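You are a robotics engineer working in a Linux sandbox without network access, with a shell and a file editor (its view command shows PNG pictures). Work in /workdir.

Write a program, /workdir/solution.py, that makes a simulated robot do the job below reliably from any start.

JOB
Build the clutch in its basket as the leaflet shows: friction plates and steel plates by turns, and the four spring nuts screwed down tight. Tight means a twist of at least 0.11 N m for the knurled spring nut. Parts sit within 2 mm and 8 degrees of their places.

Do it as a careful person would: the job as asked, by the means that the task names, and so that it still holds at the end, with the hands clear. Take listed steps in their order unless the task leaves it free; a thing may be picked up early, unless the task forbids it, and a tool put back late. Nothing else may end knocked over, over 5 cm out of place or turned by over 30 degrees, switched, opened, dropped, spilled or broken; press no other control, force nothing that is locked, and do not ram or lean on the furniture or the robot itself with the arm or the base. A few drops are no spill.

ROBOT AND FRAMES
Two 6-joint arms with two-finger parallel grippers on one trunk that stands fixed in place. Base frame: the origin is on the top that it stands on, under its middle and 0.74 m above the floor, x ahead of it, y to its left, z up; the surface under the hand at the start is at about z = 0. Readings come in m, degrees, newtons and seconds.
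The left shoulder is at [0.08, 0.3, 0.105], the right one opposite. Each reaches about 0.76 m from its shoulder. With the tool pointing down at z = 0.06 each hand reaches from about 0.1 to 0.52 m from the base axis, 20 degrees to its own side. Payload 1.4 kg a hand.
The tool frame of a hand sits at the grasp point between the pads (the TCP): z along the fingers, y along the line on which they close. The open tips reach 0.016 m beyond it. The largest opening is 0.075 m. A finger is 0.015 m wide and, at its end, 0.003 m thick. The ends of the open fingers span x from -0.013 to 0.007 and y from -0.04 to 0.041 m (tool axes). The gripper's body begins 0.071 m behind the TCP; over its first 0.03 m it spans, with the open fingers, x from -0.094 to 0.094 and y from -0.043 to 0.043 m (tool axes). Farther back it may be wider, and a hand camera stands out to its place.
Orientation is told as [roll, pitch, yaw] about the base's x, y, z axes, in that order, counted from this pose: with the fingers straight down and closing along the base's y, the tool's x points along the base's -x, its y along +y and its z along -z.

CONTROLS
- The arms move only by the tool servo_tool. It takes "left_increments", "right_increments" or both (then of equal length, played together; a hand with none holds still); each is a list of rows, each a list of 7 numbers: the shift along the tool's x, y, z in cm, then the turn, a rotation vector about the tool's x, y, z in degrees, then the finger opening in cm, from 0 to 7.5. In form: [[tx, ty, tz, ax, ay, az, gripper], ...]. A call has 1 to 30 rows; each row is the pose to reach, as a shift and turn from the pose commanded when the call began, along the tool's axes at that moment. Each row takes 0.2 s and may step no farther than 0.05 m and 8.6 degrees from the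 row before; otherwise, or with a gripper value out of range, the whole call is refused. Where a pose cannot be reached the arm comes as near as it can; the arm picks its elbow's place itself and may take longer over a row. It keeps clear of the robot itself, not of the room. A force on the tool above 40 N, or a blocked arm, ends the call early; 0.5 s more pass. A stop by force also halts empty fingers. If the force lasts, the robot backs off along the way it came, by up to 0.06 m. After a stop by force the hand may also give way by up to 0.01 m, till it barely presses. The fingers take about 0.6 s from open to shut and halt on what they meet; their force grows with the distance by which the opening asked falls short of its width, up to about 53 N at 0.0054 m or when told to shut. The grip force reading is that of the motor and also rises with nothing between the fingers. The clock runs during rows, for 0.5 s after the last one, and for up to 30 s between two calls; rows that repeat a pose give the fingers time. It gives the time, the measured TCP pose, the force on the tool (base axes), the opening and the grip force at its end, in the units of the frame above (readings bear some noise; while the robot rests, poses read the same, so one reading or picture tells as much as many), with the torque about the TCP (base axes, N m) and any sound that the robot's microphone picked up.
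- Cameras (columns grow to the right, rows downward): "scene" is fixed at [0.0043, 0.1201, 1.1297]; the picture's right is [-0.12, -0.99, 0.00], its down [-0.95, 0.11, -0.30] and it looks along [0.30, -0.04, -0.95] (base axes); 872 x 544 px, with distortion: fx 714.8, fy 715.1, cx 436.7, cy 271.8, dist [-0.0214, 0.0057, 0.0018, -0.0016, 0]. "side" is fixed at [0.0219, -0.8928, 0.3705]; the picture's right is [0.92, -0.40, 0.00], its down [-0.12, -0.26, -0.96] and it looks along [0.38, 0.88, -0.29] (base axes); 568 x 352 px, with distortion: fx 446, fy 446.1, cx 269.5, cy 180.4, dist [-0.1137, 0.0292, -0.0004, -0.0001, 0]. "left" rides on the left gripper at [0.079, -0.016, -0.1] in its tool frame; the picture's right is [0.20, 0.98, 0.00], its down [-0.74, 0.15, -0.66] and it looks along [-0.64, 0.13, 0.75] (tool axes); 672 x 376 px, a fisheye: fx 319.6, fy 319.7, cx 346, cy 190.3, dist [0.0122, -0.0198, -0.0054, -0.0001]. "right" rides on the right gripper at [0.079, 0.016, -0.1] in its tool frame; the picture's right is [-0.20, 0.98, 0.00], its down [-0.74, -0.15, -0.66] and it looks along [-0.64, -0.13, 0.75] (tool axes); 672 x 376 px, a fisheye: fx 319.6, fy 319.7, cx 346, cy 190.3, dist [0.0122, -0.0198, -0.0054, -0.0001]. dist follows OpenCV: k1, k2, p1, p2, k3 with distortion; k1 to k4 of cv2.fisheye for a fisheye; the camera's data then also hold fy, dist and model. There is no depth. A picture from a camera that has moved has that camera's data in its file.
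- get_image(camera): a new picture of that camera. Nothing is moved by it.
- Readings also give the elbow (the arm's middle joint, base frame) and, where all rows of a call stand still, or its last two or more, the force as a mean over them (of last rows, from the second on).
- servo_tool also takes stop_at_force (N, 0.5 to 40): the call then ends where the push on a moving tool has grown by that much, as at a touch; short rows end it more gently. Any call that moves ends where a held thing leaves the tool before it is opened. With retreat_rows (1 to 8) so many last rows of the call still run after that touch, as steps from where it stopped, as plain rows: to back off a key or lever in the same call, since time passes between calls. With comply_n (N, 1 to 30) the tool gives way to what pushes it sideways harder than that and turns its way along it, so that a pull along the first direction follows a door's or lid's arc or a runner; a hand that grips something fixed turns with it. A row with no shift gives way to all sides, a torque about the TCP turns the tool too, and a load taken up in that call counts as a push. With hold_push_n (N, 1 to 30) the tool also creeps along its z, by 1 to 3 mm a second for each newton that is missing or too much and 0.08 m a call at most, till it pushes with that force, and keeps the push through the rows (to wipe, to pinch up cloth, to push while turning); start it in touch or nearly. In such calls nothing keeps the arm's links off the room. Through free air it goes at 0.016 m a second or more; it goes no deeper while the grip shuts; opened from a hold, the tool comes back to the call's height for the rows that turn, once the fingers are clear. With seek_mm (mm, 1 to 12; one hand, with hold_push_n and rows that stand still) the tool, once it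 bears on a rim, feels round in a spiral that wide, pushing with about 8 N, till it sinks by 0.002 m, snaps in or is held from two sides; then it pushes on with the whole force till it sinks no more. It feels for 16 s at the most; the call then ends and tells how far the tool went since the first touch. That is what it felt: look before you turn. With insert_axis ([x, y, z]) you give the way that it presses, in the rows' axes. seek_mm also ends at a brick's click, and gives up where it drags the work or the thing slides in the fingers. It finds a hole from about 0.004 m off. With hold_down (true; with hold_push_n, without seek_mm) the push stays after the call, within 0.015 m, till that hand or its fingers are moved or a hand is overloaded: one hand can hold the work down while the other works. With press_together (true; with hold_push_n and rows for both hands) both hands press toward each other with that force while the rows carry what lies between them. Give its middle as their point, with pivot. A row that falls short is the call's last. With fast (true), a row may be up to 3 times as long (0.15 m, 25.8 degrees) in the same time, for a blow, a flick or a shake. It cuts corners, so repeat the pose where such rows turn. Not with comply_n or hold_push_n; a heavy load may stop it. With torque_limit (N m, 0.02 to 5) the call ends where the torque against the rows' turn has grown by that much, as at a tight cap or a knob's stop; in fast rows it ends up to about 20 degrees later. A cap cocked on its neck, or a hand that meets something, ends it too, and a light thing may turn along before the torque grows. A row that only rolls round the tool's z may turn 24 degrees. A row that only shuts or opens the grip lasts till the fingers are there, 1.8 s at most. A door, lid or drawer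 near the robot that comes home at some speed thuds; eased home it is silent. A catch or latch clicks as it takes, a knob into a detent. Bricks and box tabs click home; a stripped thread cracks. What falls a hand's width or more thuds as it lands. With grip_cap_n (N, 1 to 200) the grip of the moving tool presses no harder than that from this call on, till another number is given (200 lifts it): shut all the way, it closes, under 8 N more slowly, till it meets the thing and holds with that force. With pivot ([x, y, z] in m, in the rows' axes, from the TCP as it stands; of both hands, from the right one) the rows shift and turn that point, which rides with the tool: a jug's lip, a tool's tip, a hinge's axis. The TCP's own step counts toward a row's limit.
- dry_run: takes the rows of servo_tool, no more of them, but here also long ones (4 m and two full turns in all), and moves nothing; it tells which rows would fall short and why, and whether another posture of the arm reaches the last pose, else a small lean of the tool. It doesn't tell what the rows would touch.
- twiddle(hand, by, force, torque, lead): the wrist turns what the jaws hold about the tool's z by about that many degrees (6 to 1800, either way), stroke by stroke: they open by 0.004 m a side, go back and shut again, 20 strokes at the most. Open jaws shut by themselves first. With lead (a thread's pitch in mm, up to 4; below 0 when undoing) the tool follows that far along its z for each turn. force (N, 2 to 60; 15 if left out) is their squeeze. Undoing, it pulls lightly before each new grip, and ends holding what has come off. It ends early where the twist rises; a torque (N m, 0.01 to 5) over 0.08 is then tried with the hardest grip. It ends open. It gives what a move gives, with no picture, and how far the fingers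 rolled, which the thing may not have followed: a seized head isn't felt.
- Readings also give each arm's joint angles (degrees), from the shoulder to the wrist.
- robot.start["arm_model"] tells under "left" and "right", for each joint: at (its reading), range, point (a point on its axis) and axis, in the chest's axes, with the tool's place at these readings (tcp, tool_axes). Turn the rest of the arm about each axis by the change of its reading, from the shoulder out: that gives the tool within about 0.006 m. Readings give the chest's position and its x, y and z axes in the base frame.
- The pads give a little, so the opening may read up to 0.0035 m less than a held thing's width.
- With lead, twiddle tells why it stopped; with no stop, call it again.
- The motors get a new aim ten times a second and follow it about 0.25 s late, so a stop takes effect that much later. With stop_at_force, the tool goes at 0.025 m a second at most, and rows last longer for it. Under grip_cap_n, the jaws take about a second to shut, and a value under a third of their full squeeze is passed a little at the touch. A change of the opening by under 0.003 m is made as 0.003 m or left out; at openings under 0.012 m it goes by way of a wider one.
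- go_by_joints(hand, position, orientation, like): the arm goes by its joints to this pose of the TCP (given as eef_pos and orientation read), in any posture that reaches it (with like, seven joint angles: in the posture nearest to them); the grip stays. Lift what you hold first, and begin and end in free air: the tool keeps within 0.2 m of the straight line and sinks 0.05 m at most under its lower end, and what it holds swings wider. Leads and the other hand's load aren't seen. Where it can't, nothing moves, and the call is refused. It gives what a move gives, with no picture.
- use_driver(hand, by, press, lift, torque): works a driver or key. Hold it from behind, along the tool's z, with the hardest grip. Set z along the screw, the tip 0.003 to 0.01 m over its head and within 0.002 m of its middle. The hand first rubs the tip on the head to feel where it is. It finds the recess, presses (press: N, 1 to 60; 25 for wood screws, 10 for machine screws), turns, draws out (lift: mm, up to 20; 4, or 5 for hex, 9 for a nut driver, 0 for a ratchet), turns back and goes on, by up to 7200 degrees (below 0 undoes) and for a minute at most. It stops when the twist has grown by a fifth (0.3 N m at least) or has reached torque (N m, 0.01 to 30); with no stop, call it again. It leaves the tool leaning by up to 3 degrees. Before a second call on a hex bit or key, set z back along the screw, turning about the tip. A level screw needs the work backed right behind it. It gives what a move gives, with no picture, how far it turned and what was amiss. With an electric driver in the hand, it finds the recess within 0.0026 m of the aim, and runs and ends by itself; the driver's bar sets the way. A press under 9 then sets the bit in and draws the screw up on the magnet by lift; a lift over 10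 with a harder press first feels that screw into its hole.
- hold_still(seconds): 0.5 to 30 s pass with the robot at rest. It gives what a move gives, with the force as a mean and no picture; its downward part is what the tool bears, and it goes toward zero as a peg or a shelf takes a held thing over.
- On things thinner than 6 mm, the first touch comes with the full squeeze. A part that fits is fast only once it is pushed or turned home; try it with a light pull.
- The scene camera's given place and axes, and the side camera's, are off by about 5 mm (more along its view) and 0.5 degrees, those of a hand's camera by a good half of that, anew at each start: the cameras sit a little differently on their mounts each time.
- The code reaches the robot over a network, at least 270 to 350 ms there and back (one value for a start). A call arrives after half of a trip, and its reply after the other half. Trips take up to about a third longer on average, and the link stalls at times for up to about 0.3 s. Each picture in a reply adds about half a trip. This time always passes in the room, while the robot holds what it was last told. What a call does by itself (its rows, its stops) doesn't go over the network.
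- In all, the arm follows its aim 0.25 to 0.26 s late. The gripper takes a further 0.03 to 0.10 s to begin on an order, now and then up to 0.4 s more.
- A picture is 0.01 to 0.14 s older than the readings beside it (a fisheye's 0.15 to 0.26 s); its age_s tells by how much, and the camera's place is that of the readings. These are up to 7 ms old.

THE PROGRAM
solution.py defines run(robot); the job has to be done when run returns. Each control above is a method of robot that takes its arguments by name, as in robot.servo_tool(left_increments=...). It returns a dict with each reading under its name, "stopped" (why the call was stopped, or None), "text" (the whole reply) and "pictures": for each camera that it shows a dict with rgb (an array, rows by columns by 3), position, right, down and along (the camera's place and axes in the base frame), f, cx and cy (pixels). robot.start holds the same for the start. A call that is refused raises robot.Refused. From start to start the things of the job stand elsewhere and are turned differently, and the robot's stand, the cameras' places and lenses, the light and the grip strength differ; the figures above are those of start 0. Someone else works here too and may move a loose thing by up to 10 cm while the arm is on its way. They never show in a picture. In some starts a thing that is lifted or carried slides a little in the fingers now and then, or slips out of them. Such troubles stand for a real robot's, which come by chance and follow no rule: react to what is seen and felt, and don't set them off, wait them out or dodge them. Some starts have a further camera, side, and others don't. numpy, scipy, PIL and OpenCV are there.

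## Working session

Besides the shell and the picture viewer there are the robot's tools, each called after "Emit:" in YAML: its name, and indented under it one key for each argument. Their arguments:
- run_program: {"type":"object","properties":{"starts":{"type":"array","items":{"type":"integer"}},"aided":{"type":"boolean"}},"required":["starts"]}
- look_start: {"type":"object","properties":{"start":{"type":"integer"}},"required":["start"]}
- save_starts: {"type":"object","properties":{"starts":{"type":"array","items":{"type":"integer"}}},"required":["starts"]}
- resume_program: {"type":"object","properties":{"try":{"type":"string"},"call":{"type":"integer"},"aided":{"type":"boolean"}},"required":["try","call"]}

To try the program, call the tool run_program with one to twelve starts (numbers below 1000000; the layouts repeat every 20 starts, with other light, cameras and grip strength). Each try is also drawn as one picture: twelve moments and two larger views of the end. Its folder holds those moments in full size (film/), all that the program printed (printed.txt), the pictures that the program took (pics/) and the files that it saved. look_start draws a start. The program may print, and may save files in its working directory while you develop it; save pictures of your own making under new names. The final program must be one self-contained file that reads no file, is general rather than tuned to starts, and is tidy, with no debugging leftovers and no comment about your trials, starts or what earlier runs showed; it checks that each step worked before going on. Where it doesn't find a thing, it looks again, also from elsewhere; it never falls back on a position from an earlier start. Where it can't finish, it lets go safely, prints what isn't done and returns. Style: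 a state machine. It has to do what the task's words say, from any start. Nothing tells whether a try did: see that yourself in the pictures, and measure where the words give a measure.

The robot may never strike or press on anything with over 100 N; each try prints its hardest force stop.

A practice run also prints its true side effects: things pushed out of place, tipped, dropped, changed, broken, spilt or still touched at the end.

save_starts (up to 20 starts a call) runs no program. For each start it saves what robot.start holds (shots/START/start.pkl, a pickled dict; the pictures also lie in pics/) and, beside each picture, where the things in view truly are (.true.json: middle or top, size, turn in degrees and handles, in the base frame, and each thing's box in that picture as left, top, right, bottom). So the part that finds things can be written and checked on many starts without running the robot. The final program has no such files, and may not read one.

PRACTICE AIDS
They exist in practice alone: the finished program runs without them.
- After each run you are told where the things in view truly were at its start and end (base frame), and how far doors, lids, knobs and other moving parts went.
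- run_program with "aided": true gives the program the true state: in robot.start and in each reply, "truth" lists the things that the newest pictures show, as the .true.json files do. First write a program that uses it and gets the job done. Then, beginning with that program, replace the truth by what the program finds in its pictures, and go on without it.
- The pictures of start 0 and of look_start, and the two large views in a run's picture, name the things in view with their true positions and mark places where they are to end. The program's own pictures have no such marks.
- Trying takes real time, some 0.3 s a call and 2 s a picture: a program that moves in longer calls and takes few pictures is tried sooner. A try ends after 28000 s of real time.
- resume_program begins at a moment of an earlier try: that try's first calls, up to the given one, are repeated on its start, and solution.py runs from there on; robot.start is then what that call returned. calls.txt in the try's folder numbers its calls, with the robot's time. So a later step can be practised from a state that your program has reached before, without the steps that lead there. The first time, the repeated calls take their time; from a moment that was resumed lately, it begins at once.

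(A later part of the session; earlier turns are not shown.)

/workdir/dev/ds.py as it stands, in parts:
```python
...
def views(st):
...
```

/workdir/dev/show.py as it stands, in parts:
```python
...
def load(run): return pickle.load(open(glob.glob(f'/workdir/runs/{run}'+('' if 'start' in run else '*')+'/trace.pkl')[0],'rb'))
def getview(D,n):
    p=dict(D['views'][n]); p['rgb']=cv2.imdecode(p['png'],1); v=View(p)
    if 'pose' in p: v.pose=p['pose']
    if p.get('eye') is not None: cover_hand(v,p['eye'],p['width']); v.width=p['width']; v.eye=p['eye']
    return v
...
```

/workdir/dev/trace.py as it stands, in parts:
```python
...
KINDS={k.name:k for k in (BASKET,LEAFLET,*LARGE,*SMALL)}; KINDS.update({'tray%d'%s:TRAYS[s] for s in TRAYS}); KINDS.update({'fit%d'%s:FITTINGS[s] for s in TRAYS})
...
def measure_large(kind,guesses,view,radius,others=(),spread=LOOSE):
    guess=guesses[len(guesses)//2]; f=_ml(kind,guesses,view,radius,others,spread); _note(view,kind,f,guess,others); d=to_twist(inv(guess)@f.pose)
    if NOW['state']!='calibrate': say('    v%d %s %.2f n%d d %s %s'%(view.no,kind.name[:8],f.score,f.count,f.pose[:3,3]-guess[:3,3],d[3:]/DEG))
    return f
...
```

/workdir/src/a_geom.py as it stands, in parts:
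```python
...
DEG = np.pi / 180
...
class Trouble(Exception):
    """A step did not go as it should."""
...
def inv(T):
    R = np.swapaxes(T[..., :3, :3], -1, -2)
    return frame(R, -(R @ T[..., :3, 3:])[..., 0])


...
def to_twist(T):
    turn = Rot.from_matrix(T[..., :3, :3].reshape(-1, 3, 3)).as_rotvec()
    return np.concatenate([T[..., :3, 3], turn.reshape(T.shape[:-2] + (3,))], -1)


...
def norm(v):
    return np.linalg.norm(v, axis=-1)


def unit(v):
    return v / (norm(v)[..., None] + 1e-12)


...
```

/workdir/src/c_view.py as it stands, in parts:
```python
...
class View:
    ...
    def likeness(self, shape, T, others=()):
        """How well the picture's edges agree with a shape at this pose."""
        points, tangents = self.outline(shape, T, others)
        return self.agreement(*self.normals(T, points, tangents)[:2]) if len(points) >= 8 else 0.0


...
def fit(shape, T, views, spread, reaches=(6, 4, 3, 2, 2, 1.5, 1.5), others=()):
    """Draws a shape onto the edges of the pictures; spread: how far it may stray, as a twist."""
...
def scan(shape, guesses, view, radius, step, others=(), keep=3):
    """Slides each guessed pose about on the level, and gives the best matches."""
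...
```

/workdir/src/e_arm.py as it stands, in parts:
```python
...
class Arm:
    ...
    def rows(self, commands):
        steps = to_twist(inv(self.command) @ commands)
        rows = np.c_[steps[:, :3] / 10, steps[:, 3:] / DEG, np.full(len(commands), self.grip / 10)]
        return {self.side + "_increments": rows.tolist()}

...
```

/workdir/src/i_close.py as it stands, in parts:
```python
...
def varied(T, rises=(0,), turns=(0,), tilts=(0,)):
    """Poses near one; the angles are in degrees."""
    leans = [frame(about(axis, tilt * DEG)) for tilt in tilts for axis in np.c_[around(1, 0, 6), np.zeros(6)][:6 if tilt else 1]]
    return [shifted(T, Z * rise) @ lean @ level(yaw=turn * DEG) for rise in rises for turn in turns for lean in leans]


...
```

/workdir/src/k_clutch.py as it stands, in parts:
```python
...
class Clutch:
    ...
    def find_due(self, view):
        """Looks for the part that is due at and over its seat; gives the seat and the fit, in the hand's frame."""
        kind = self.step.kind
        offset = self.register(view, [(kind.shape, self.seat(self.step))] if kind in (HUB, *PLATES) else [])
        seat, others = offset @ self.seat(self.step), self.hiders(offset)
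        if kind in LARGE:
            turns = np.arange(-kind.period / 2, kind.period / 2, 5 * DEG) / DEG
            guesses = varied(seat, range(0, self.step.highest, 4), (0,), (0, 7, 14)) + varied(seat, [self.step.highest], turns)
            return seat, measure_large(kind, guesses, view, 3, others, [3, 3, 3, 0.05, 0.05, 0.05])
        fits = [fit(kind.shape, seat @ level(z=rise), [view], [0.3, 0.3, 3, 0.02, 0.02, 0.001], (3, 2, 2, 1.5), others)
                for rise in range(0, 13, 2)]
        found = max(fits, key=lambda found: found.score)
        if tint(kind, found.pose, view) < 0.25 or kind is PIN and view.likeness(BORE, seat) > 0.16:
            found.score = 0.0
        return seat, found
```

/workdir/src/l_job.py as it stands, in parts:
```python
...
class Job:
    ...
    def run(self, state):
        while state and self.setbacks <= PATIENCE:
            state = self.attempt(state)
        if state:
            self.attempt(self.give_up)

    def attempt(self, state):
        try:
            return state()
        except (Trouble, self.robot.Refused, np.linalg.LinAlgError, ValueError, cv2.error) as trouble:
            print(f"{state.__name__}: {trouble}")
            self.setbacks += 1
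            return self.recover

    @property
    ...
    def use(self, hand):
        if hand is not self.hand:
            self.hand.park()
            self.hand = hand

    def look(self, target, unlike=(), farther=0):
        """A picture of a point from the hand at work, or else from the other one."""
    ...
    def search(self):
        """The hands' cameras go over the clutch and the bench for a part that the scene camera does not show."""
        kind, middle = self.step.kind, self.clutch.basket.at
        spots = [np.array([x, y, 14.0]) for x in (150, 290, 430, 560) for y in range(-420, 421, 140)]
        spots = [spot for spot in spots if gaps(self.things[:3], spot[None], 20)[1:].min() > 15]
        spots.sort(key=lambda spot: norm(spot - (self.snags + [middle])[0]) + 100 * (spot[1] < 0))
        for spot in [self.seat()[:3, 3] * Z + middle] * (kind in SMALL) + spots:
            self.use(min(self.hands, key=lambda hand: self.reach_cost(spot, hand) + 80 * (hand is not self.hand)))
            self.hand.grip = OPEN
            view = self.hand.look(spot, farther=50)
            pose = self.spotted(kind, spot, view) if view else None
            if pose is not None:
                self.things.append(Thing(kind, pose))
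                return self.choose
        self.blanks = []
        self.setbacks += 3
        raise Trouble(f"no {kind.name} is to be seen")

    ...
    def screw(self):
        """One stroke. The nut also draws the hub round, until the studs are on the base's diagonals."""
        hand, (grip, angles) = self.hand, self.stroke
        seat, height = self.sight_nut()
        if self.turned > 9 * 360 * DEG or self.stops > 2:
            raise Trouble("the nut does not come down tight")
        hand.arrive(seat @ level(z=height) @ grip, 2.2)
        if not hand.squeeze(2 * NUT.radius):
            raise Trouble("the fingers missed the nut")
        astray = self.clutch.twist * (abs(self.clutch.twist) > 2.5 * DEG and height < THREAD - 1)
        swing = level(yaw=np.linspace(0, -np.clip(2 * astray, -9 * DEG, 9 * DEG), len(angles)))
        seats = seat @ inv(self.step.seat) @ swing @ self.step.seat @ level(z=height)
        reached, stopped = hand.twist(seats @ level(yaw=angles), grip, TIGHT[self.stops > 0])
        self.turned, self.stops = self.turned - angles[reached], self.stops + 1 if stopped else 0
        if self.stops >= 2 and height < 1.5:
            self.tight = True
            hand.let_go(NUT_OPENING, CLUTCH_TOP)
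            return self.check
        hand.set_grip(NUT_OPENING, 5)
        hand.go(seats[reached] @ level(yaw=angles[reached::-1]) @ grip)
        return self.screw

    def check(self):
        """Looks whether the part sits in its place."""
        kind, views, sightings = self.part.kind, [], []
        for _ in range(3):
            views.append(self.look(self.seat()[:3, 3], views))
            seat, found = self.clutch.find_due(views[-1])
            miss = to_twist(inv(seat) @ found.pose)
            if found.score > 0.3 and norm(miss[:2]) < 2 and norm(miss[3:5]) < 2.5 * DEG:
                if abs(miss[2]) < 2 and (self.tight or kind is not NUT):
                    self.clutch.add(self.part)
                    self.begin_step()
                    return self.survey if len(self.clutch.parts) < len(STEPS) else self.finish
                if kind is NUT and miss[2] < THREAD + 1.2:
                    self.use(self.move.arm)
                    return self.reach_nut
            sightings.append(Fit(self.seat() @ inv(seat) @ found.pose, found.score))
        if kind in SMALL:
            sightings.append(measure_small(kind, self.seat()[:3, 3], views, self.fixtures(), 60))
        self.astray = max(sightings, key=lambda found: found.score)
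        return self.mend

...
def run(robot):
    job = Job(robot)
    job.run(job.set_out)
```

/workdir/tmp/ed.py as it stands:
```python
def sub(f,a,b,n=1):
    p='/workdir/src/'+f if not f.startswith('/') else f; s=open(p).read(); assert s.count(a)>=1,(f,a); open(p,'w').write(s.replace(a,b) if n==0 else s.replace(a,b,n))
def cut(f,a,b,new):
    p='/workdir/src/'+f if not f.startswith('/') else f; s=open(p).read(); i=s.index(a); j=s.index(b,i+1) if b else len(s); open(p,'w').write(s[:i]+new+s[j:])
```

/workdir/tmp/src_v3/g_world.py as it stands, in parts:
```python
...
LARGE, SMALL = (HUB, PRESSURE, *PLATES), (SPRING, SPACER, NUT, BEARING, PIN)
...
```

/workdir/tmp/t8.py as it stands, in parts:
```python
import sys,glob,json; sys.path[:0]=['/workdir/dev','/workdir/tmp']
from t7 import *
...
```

Emit:
resume_program:
  try: "023_start25"
  call: 170

```text
start 25: the program ran to its end; ended at 617 s after 133 calls; force stops 0; side effects: none; picture: runs/025_start25/film.png
truly, at the start (base frame, m): clutch basket middle [0.31, 0.06, 0.035], turned -90.0 degrees; hub spacer middle [0.205, 0.095, 0.004], turned -94.0 degrees; clutch hub middle [0.47, 0.06, 0.032], turned -90.0 degrees; friction plate middle [0.283, 0.44, 0.019], turned -90.0 degrees; steel plate middle [0.266, -0.213, 0.018], turned -87.0 degrees; friction plate middle [0.283, 0.296, 0.019], turned -90.0 degrees; steel plate middle [0.274, -0.356, 0.018], turned -87.0 degrees; friction plate middle [0.427, 0.44, 0.019], turned -90.0 degrees; steel plate middle [0.41, -0.205, 0.018], turned -87.0 degrees; friction plate middle [0.427, 0.296, 0.019], turned -90.0 degrees; red pressure plate middle [0.39, -0.414, 0.022], turned -15.0 degrees; lifter bearing middle [0.118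, 0.001, 0.006], turned -82.0 degrees; lifter pin middle [0.536, -0.195, 0.013], turned 32.0 degrees; clutch spring middle [0.138, 0.123, 0.011], turned -38.0 degrees; clutch spring middle [0.286, 0.198, 0.02], turned -90.0 degrees; clutch spring middle [0.326, 0.164, 0.011], turned 70.0 degrees
truly, at the end (base frame, m): clutch basket middle [0.31, 0.06, 0.035], turned -90.0 degrees; hub spacer middle [0.31, 0.06, 0.036], turned -107.0 degrees; clutch hub middle [0.31, 0.06, 0.072], turned -90.0 degrees; friction plate middle [0.31, 0.06, 0.046], turned -90.0 degrees; steel plate middle [0.311, 0.06, 0.048], turned -179.0 degrees; friction plate middle [0.283, 0.296, 0.019], turned -90.0 degrees; steel plate middle [0.274, -0.356, 0.018], turned -87.0 degrees; friction plate middle [0.427, 0.44, 0.019], turned -90.0 degrees; steel plate middle [0.41, -0.205, 0.018], turned -87.0 degrees; friction plate middle [0.427, 0.296, 0.019], turned -90.0 degrees; red pressure plate middle [0.39, -0.414, 0.022], turned -15.0 degrees; lifter bearing middle [0.118, 0.001, 0.006], turned -82.0 degrees; lifter pin middle [0.536, -0.195, 0.013], turned 32.0 degrees; clutch spring middle [0.138, 0.123, 0.011], turned -38.0 degrees; clutch spring middle [0.286, 0.198, 0.02], turned -90.0 degrees; clutch spring middle [0.326, 0.164, 0.011], turned 70.0 degrees
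press: the left arm finds no way to [252.  75. 110.]
survey: the left arm finds no way to [ 20. 540. 170.]
survey: the left arm finds no way to [ 20. 540. 170.]
survey: the left arm finds no way to [ 20. 540. 170.]
survey: the left arm finds no way to [ 20. 540. 170.]
survey: the left arm finds no way to [ 20. 540. 170.]
survey: the left arm finds no way to [ 20. 540. 170.]
survey: the left arm finds no way to [ 20. 540. 170.]
survey: the left arm finds no way to [ 20. 540. 170.]
survey: the left arm finds no way to [ 20. 540. 170.]
survey: the left arm finds no way to [ 20. 540. 170.]
survey: the left arm finds no way to [ 20. 540. 170.]
survey: the left arm finds no way to [ 20. 540. 170.]
survey: the left arm finds no way to [ 20. 540. 170.]
Not done: friction plate, steel plate, friction plate, steel plate, friction plate, pressure plate, bearing, pin, spring, spring, spring, spring, nut, nut, nut, nut
give_up: the left arm finds no way to [ 20. 540. 170.]
t 616 cpu 10
```

```bash
cd /workdir && grep -v "basket\|steel pl " runs/025_start25/trace.txt | head -40 | cut -c1-200; head -30 runs/025_start25/moves.txt | cut -c1-200 | tail -16
```

```text
170 t0 check 
    DUE v0 steel plate 0.67 n170 [-0.2  0.3 10.1] [ 9.9 -4.5 -0.6] twist -0.3
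    [175 dry] right hand would fall short: row 12, 13, 14, 15, 16, 17 (row 12: joint 6 at its end (1 is at the shoulder); short by 0.0
    DUE v1 steel plate 0.56 n114 [0.1 1.7 4.7] [17.2 -0.1  1. ] twist -0.3
    DUE v2 steel plate 0.67 n140 [-1.   1.  10.7] [10.5 -4.8 -0.4] twist 0.0
183 t457 mend 
183 t457 press 
    [187 dry] left hand would fall short: row 27, 28, 29, 30 (row 27: joint 4 at its end (1 is at the shoulder); short by 0.026 m and 
    [188 dry] left hand would fall short: row 27, 28, 29, 30 (row 27: joint 4 at its end (1 is at the shoulder); short by 0.026 m and 
    [189 dry] left hand would fall short: row 27, 28, 29, 30 (row 27: joint 4 at its end (1 is at the shoulder); short by 0.029 m and 
    [190 dry] left hand would fall short: row 27 (row 27: joint 4 at its end (1 is at the shoulder); short by 0.041 m and 264.0 degree
  TROUBLE the left arm finds no way to [252.  75. 110.]
190 t467 recover 
190 t467 check 
    DUE v3 steel plate 0.67 n189 [-0.2  0.3 10. ] [ 9.1 -4.2 -0.2] twist -0.2
    DUE v4 steel plate 0.48 n110 [-1.1 -0.4  5.4] [ 7.6 -8.4 -0.3] twist -0.1
    DUE v5 steel plate 0.56 n56 [ 2.3 -2.9 -2. ] [  6.1 -14.1  -1.6] twist 0.1
202 t492 mend 
202 t492 press 
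    arrive 1 [ 0.1  0.3 -1.1]
212 t519 check 
    DUE v7 steel plate 0.54 n103 [-2.1  0.2 -6.5] [ 6.  12.3  0. ] twist 0.3
    DUE v8 steel plate 0.56 n138 [ 0.7 -1.1  0.3] [-0.5 -1.9  1.5] twist 0.2
221 t532 survey 
    [222 dry] left hand would fall short: row 26 (row 26: joint 6 at its end (1 is at the shoulder); short by 0.014 m and 248.0 degree
    [223 dry] left hand would fall short: row 26 (row 26: joint 6 at its end (1 is at the shoulder); short by 0.014 m and 248.0 degree
    [224 dry] left hand would fall short: row 26 (row 26: joint 6 at its end (1 is at the shoulder); short by 0.015 m and 249.0 degree
    [225 dry] left hand would fall short: row 26 (row 26: joint 6 at its end (1 is at the shoulder); short by 0.017 m and 249.0 degree
  TROUBLE the left arm finds no way to [ 20. 540. 170.]
225 t532 recover 
227 t540 survey 
    [228 dry] left hand would fall short: row 26 (row 26: joint 6 at its end (1 is at the shoulder); short by 0.014 m and 248.0 degree
    [229 dry] left hand would fall short: row 26 (row 26: joint 6 at its end (1 is at the shoulder); short by 0.014 m and 248.0 degree
    [230 dry] left hand would fall short: row 26 (row 26: joint 6 at its end (1 is at the shoulder); short by 0.015 m and 249.0 degree
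    [231 dry] left hand would fall short: row 26 (row 26: joint 6 at its end (1 is at the shoulder); short by 0.017 m and 249.0 degree
  TROUBLE the left arm finds no way to [ 20. 540. 170.]
231 t540 recover 
233 t546 survey 
    [234 dry] left hand would fall short: row 26 (row 26: joint 6 at its end (1 is at the shoulder); short by 0.013 m and 252.0 degree
    [235 dry] left hand would fall short: row 26 (row 26: joint 6 at its end (1 is at the shoulder); short by 0.013 m and 252.0 degree
211 t516.8 press servo l r7 g0.00 [269.5  74.9  97.8] [-3.0, -1.1, 59.4] w 0.0 ff 37 F [-0.5, -0.9, -2.5] M [-0.04, 0.0, 0.02]  LAG [ 1.6 -0.4  6.1] q [ 0.  -0.7 -0.6  0.4  0.2  0.1] sag [-0.2  0.1 -0
212 t519.2 press servo l r8 g0.00 [269.8  75.6 134.8] [-3.1, -1.0, 59.5] w 0.0 ff 37 F [-1.4, -0.5, -1.7] M [-0.04, -0.02, 0.02]  LAG [0.8 0.4 5.3] q [ 0.  -0.6 -0.5  0.3  0.2 -0.1] sag [-0.2  0.1 -0.
215 t522.3 check servo l r7 g7.50 [293.5  49.1 141. ] [-15.3, 2.2, 59.2] w 74.7 ff 0 F [-0.1, 1.3, -1.3] M [0.06, -0.05, 0.0]  LAG [-2.5 -1.5  1.4] q [-0.3 -0.6  0.4 -0.3 -0.4  0.3] sag [-0.2 -0.  -0.
219 t531.0 check servo l r30 g7.50 [311.9  63.3 138.5] [3.5, -0.1, -115.6] w 74.7 ff 0 F [-0.8, 1.3, -1.1] M [-0.03, -0.02, 0.02] 
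220 t532.0 check servo l r1 g7.50 [311.9  63.3 138.5] [3.5, -0.1, -115.7] w 74.7 ff 0 F [-0.7, 1.7, -0.7] M [-0.06, 0.02, 0.07]  LAG [-0.4 -0.1 -0.6] q [-0.2 -0.   0.2 -0.1  0.2 -0.4] sag [-0.1 -0.   
226 t536.8 recover servo l r6 g7.50 [311.9  63.1 138.5] [3.6, -0.1, -115.7] w 74.7 ff 0 F [-0.9, 2.0, -0.7] M [-0.03, 0.02, 0.05]  LAG [-0.4  0.1 -0.6] q [-0.1  0.   0.1  0.1  0.2 -0.4] sag [-0.  -0.3
227 t539.5 recover servo l r9 g7.50 [311.3  64.4 162.9] [3.7, -0.2, -115.6] w 74.7 ff 0 F [-1.4, 3.6, -2.1] M [-0.03, -0.01, 0.02]  LAG [ 0.6 -0.5 -0.5] q [ 0.   0.5 -0.5  0.4  0.  -0.2] sag [-0.  -0.
232 t543.1 recover servo l r6 g7.50 [311.4  64.3 163. ] [3.7, -0.3, -115.6] w 74.7 ff 0 F [-1.8, 4.0, -2.4] M [-0.02, -0.01, 0.02]  LAG [ 0.5 -0.4 -0.6] q [-0.   0.5 -0.5  0.4  0.1 -0.2] sag [-0.  -0.
233 t545.8 recover servo l r9 g7.50 [311.2  66.1 188.9] [8.4, -2.6, -115.5] w 74.7 ff 0 F [1.0, -0.9, 0.4] M [0.02, -0.02, 0.02]  LAG [-0.6 -0.   2.4] q [-0.  -0.7  0.4 -0.4 -0.1 -0. ] sag [-0.  -0.2 
238 t549.6 recover servo l r6 g7.50 [311.3  66.2 189. ] [8.4, -2.6, -115.5] w 74.7 ff 0 F [1.0, -1.5, -0.2] M [0.05, -0.03, 0.02]  LAG [-0.7 -0.1  2.3] q [-0.1 -0.7  0.4 -0.4 -0.1  0. ] sag [-0.1 -0.2
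239 t552.3 recover servo l r9 g7.50 [308.9  68.3 213.7] [12.6, -4.5, -115.8] w 74.7 ff 0 F [0.7, -1.1, -0.2] M [0.0, 0.05, -0.04]  LAG [0.2 0.9 3.4] q [ 0.2 -0.9  0.4 -0.5 -0.2 -0.1] sag [-0.1 -0.2  0
244 t556.1 recover servo l r6 g7.50 [308.9  68.3 213.9] [12.6, -4.5, -115.8] w 74.7 ff 0 F [1.0, -0.7, 0.0] M [0.01, 0.0, 0.01]  LAG [0.2 0.9 3.2] q [ 0.2 -0.9  0.5 -0.6 -0.2 -0.1] sag [ 0.  -0.3  0. 
245 t558.8 recover servo l r9 g7.50 [306.9  72.3 240.5] [17.7, -6.8, -116.2] w 74.7 ff 0 F [1.0, -2.3, 1.4] M [-0.01, 0.0, -0.02]  LAG [-0.7  0.9  2.1] q [ 0.1 -0.6  0.2 -0.2 -0.2  0. ] sag [ 0.  -0.3
250 t562.5 recover servo l r6 g7.50 [306.9  72.4 240.5] [17.7, -6.8, -116.2] w 74.7 ff 0 F [1.2, -2.7, 1.3] M [0.03, 0.01, 0.02]  LAG [-0.7  0.8  2.1] q [ 0.1 -0.5  0.2 -0.2 -0.1  0.1] sag [-0.  -0.1 
251 t565.1 recover servo l r9 g7.50 [303.1  78.2 265.7] [21.6, -8.4, -116.5] w 74.7 ff 0 F [2.0, -2.2, 2.5] M [0.01, 0.01, -0.01]  LAG [-1.   1.1  2.2] q [ 0.1 -0.9  0.6 -0.5 -0.3 -0.2] sag [-0.  -0.1
256 t568.8 recover servo l r6 g7.50 [303.1  78.3 265.7] [21.6, -8.4, -116.5] w 74.7 ff 0 F [1.2, -2.3, 2.8] M [0.05, 0.01, 0.03]  LAG [-1.   1.   2.2] q [ 0.1 -0.9  0.6 -0.5 -0.3 -0.2] sag [-0.  -0.3 
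```

```bash
cd /workdir && python3 - <<'E'
import sys; sys.path.insert(0,'/workdir/tmp')
from ed import *
sub('e_arm.py','''        steps = to_twist(inv(self.command) @ commands)
        rows =''','''        steps, last = to_twist(inv(self.command) @ commands), np.zeros(3)
        for turn in steps[:, 3:]:  # turns run on smoothly beyond half a circle
            last = turn[:] = min(turn, turn - 2 * np.pi * unit(turn), key=lambda vector: norm(vector - last))
        rows =''')
E
cat > tmp/t9.py <<'E'
import sys,glob; sys.path[:0]=['/workdir/dev','/workdir/tmp']
from t7 import *
def one(run):
    D=load(run[5:]); R=[]
    F=[f for f in D['fits'] if f[1] in('steel plate','friction plate','pressure plate','hub') and D['views'][f[0]]['state']=='check']
    for no,k,T,sc,seat,oth in F[1::2]:
        v=getview(D,no); K=KINDS[k]; others=[(KINDS[a].shape,P) for a,P in oth]
        f=max((fit(K.shape,G,[v],[1,1,1,.01,.01,.03],(3,2,2,1.5),others) for G in scan(K.shape,varied(seat,(0,),(-2,0,2)),v,1.5,.75,others)),key=lambda f:f.score)
        m=to_twist(inv(seat)@T); ok=norm(m[:2])<2 and abs(m[2])<2 and norm(m[3:5])<2.5*DEG
        R.append((run[5:],no,k[:4],ok,sc,f.score,v.likeness(K.shape,f.pose,others),v.likeness(K.shape,T,others),f.count))
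    return R
if __name__=='__main__':
    R=sum(Pool(2).map(one,sorted(glob.glob('runs/02[35]_*'))),[])
    for k in('stee','fric','pres','hub'):
        A=np.array([r[4:] for r in R if r[2]==k and r[3]]); print(k,len(A),'min',A.min(0),'p10',np.percentile(A,10,axis=0),'med',np.median(A,0))
    for r in R:
        if not r[3]: print(r[:3],np.array(r[4:]))
E
python3 tmp/t9.py
```

```text
stee 32 min [ 0.53  0.52  0.16  0.16 95.  ] p10 [  0.53   0.52   0.18   0.19 108.  ] med [  0.61   0.61   0.23   0.23 154.5 ]
fric 43 min [ 0.48  0.48  0.21  0.2  94.  ] p10 [  0.55   0.55   0.23   0.23 143.  ] med [  0.63   0.63   0.26   0.26 174.  ]
pres 10 min [  0.54   0.54   0.33   0.33 213.  ] p10 [  0.55   0.55   0.34   0.34 217.5 ] med [  0.62   0.62   0.38   0.38 220.  ]
hub 12 min [  0.52   0.52   0.22   0.22 260.  ] p10 [  0.53   0.53   0.23   0.23 329.5 ] med [  0.57   0.57   0.24   0.24 337.5 ]
('023_start23', 42, 'fric') [  0.55   0.63   0.25   0.26 163.  ]
('023_start23', 43, 'fric') [ 0.44  0.56  0.16  0.15 67.  ]
('023_start24', 55, 'fric') [  0.47   0.63   0.23   0.25 149.  ]
('023_start25', 44, 'stee') [  0.67   0.28   0.15   0.26 153.  ]
('023_start25', 45, 'stee') [  0.47   0.47   0.17   0.23 133.  ]
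('023_start25', 46, 'stee') [  0.69   0.31   0.12   0.28 101.  ]
('023_start26', 60, 'stee') [  0.48   0.45   0.22   0.24 160.  ]
('023_start26', 61, 'stee') [  0.46   0.6    0.19   0.2  139.  ]
('023_start27', 43, 'stee') [  0.37   0.49   0.14   0.15 124.  ]
('023_start27', 44, 'stee') [ 0.35  0.47  0.14  0.15 99.  ]
('023_start27', 52, 'fric') [  0.47   0.57   0.23   0.21 149.  ]
('023_start27', 74, 'stee') [  0.53   0.46   0.21   0.25 187.  ]
('023_start28', 51, 'fric') [  0.47   0.55   0.22   0.23 149.  ]
('023_start28', 71, 'stee') [  0.63   0.61   0.21   0.22 196.  ]
('023_start29', 46, 'stee') [  0.4    0.53   0.15   0.12 115.  ]
('023_start29', 47, 'stee') [ 0.34  0.48  0.16  0.13 93.  ]
('023_start29', 63, 'stee') [  0.35   0.46   0.15   0.16 166.  ]
('023_start29', 78, 'stee') [  0.55   0.53   0.2    0.23 212.  ]
('023_start32', 39, 'fric') [  0.48   0.54   0.24   0.28 162.  ]
('023_start32', 46, 'stee') [  0.35   0.61   0.15   0.16 123.  ]
('023_start32', 63, 'stee') [  0.64   0.42   0.22   0.26 177.  ]
('023_start32', 64, 'stee') [  0.66   0.3    0.1    0.27 116.  ]
('023_start32', 65, 'stee') [  0.77   0.49   0.21   0.32 104.  ]
('023_start33', 43, 'stee') [  0.73   0.67   0.19   0.26 123.  ]
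('023_start33', 57, 'stee') [  0.65   0.62   0.19   0.2  165.  ]
('025_start25', 0, 'stee') [  0.67   0.3    0.15   0.27 149.  ]
('025_start25', 1, 'stee') [  0.56   0.45   0.19   0.23 107.  ]
('025_start25', 2, 'stee') [ 0.67  0.39  0.11  0.27 90.  ]
('025_start25', 3, 'stee') [  0.67   0.33   0.2    0.26 162.  ]
('025_start25', 4, 'stee') [  0.48   0.32   0.13   0.2  106.  ]
('025_start25', 5, 'stee') [ 0.56  0.34  0.08  0.18 85.  ]
('025_start25', 7, 'stee') [  0.54   0.53   0.17   0.2  144.  ]
```

```bash
cd /workdir && python3 - <<'E'
import sys; sys.path.insert(0,'/workdir/tmp')
from ed import *
sub('k_clutch.py','''            return seat, measure_large(kind, guesses, view, 3, others, [3, 3, 3, 0.05, 0.05, 0.05])
''','''            astray = measure_large(kind, guesses, view, 3, others, [3, 3, 3, 0.05, 0.05, 0.05])
            seated = measure_large(kind, varied(seat, turns=(-2, 0, 2)), view, 1.5, others, [1, 1, 1, 0.01, 0.01, 0.03])
            return seat, seated if seated.score > astray.score - 0.03 else astray
''')
sub('l_job.py','''        for _ in range(3):
            views.append(self.look(self.seat()[:3, 3], views))
            seat, found = self.clutch.find_due(views[-1])
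            miss = to_twist(inv(seat) @ found.pose)
            if found.score > 0.3 and''','''        for least in (0.5, 0.45, 0.4) if kind in LARGE else (0.3,) * 3:
            views.append(self.look(self.seat()[:3, 3], views))
            seat, found = self.clutch.find_due(views[-1])
            miss = to_twist(inv(seat) @ found.pose)
            least = max([least - 0.02 * self.setbacks, 0.3] + [other.score - 0.1 for other in sightings if kind in LARGE])
            if found.score > least and''')
E
python3 dev/mk.py stop=9 resume=023_start32:256 state=check
```

```text
resume at (256, 'check', 6)
['align', 'calibrate', 'catch_thread', 'check', 'choose', 'finish', 'inspect', 'lower', 'mend', 'pick', 'plan', 'press', 'reach_nut', 'recover', 'release', 'screw', 'search', 'set_aside', 'set_out', 'study_load', 'survey']
```

Emit:
resume_program:
  try: "023_start32"
  call: 256

```text
start 32: the program ran to its end; ended at 879 s after 118 calls; force stops 0; side effects: none; picture: runs/026_start32/film.png
truly, at the start (base frame, m): clutch basket middle [0.31, 0.01, 0.035], turned -90.0 degrees; hub spacer middle [0.476, 0.166, 0.011], turned 29.0 degrees; clutch hub middle [0.464, 0.039, 0.032], turned -88.0 degrees; friction plate middle [0.259, 0.42, 0.019], turned -85.0 degrees; steel plate middle [0.282, -0.267, 0.018], turned -86.0 degrees; friction plate middle [0.273, 0.276, 0.019], turned -85.0 degrees; steel plate middle [0.293, -0.411, 0.018], turned -86.0 degrees; friction plate middle [0.402, 0.433, 0.019], turned -85.0 degrees; steel plate middle [0.426, -0.256, 0.018], turned -86.0 degrees; friction plate middle [0.416, 0.29, 0.019], turned -85.0 degrees; red pressure plate middle [0.447, -0.452, 0.025], turned 75.0 degrees; lifter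 bearing middle [0.17, -0.04, 0.006], turned 19.0 degrees; lifter pin middle [0.499, -0.209, 0.013], turned 42.0 degrees; clutch spring middle [0.154, 0.061, 0.011], turned -162.0 degrees; clutch spring middle [0.285, 0.179, 0.02], turned -85.0 degrees; clutch spring middle [0.352, 0.136, 0.008], turned -174.0 degrees
truly, at the end (base frame, m): clutch basket middle [0.31, 0.01, 0.035], turned -90.0 degrees; hub spacer middle [0.31, 0.01, 0.036], turned 133.0 degrees; clutch hub middle [0.31, 0.01, 0.072], turned 92.0 degrees; friction plate middle [0.31, 0.01, 0.046], turned -89.0 degrees; steel plate middle [0.311, 0.01, 0.053], turned -179.0 degrees; friction plate middle [0.31, 0.01, 0.051], turned 91.0 degrees; steel plate middle [0.31, 0.01, 0.048], turned -179.0 degrees; friction plate middle [0.402, 0.433, 0.019], turned -85.0 degrees; steel plate middle [0.31, 0.011, 0.059], turned -178.0 degrees; friction plate middle [0.31, 0.01, 0.056], turned -89.0 degrees; red pressure plate middle [0.447, -0.452, 0.025], turned 75.0 degrees; lifter bearing middle [0.17, -0.04, 0.006], turned 19.0 degrees; lifter pin middle [0.499, -0.209, 0.013], turned 42.0 degrees; clutch spring middle [0.154, 0.061, 0.011], turned -162.0 degrees; clutch spring middle [0.285, 0.179, 0.02], turned -85.0 degrees; clutch spring middle [0.352, 0.136, 0.008], turned -174.0 degrees
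t 878 cpu 16
```

```bash
cd /workdir; grep -v "basket\|steel pl \|friction 0" runs/026_start32/trace.txt | head -50 | cut -c1-160
```

```text
256 t0 check 
    DUE v0 steel plate 0.64 n215 [ 0.1 -0.1  7.5] [ 6.7 -3.3  0.1] twist 0.2
    DUE v1 steel plate 0.66 n163 [-0.5  0.8  7.9] [ 7.5 -3.2 -0. ] twist 0.2
    DUE v2 steel plate 0.78 n181 [-0.4 -0.4  7.7] [ 7.6 -3.7  0.4] twist -0.0
268 t660 mend 
268 t660 press 
    arrive 1 [-0.3 -0.   0.3]
282 t703 check 
    DUE v4 steel plate 0.52 n149 [ 0.2 -0.1 -0.1] [-0.4  0.4  0.2] twist -0.2
286 t706 survey 
290 t716 choose friction plate #7
290 t716 inspect 
294 t723 plan 
    left final cost 1.1 at [415.8 282.9  17.6] tilt 0 lean 0/0 goal z 75 gap 6 held [ 0.  47.6 13.5] 2s
298 t723 pick 
    arrive 1 [-0.2 -0.6  0.5]
    width 10.6 held [-0.5 47.9 12.2]
306 t746 study_load 
    width 10.6 held [-0.5 47.9 12.2]
306 t746 align 
    width 10.6 held [-3.  47.4 12.2]
323 t778 lower 
    drop 21.0
323 t778 release 
326 t785 check 
    DUE v11 friction plate 0.57 n188 [-0.6 -0.1  0.1] [-0.4 -0.8 -0. ] twist 0.7
330 t789 survey 
334 t799 choose steel plate #8
334 t799 inspect 
338 t806 plan 
    right final cost 0.6 at [ 420.1 -255.7   17.7] tilt 1 lean 10/10 goal z 74 gap 6 held [ 0.2 45.7 13. ] 1s
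342 t806 pick 
    arrive 1 [-0.  -0.   0.4]
    width 13.2 held [ 0.  45.2 11.9]
350 t828 study_load 
    width 13.2 held [ 0.  45.2 11.9]
350 t828 align 
    width 13.2 held [-0.2 45.8 11.7]
357 t842 lower 
    sink True lag -1.5 of 4.0 calls 1
    drop 16.5
358 t844 release 
361 t852 check 
    DUE v17 steel plate 0.54 n127 [ 1.9  1.3 -1.3] [ 3.4 -8.   0.3] twist 1.9
    DUE v18 steel plate 0.67 n199 [ 0.6 -0.3  1.1] [ 0.2  0.1 -0.4] twist 2.1
370 t867 survey 
374 t878 choose friction plate #9
```

```bash
cd /workdir && python3 - <<'E'
import sys; sys.path.insert(0,'/workdir/tmp')
from ed import *
sub('l_job.py','''            raise Trouble("the nut does not come down tight")''','''            self.setbacks += 3
            raise Trouble("the nut does not come down tight")''')
sub('l_job.py','''                    self.use(self.move.arm)
                    return self.reach_nut''','''                    self.setbacks += 1
                    self.use(self.move.arm)
                    return self.reach_nut''')
E
python3 dev/mk.py
```

```text
['align', 'calibrate', 'catch_thread', 'check', 'choose', 'finish', 'inspect', 'lower', 'mend', 'pick', 'plan', 'press', 'reach_nut', 'recover', 'release', 'screw', 'search', 'set_aside', 'set_out', 'study_load', 'survey']
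```

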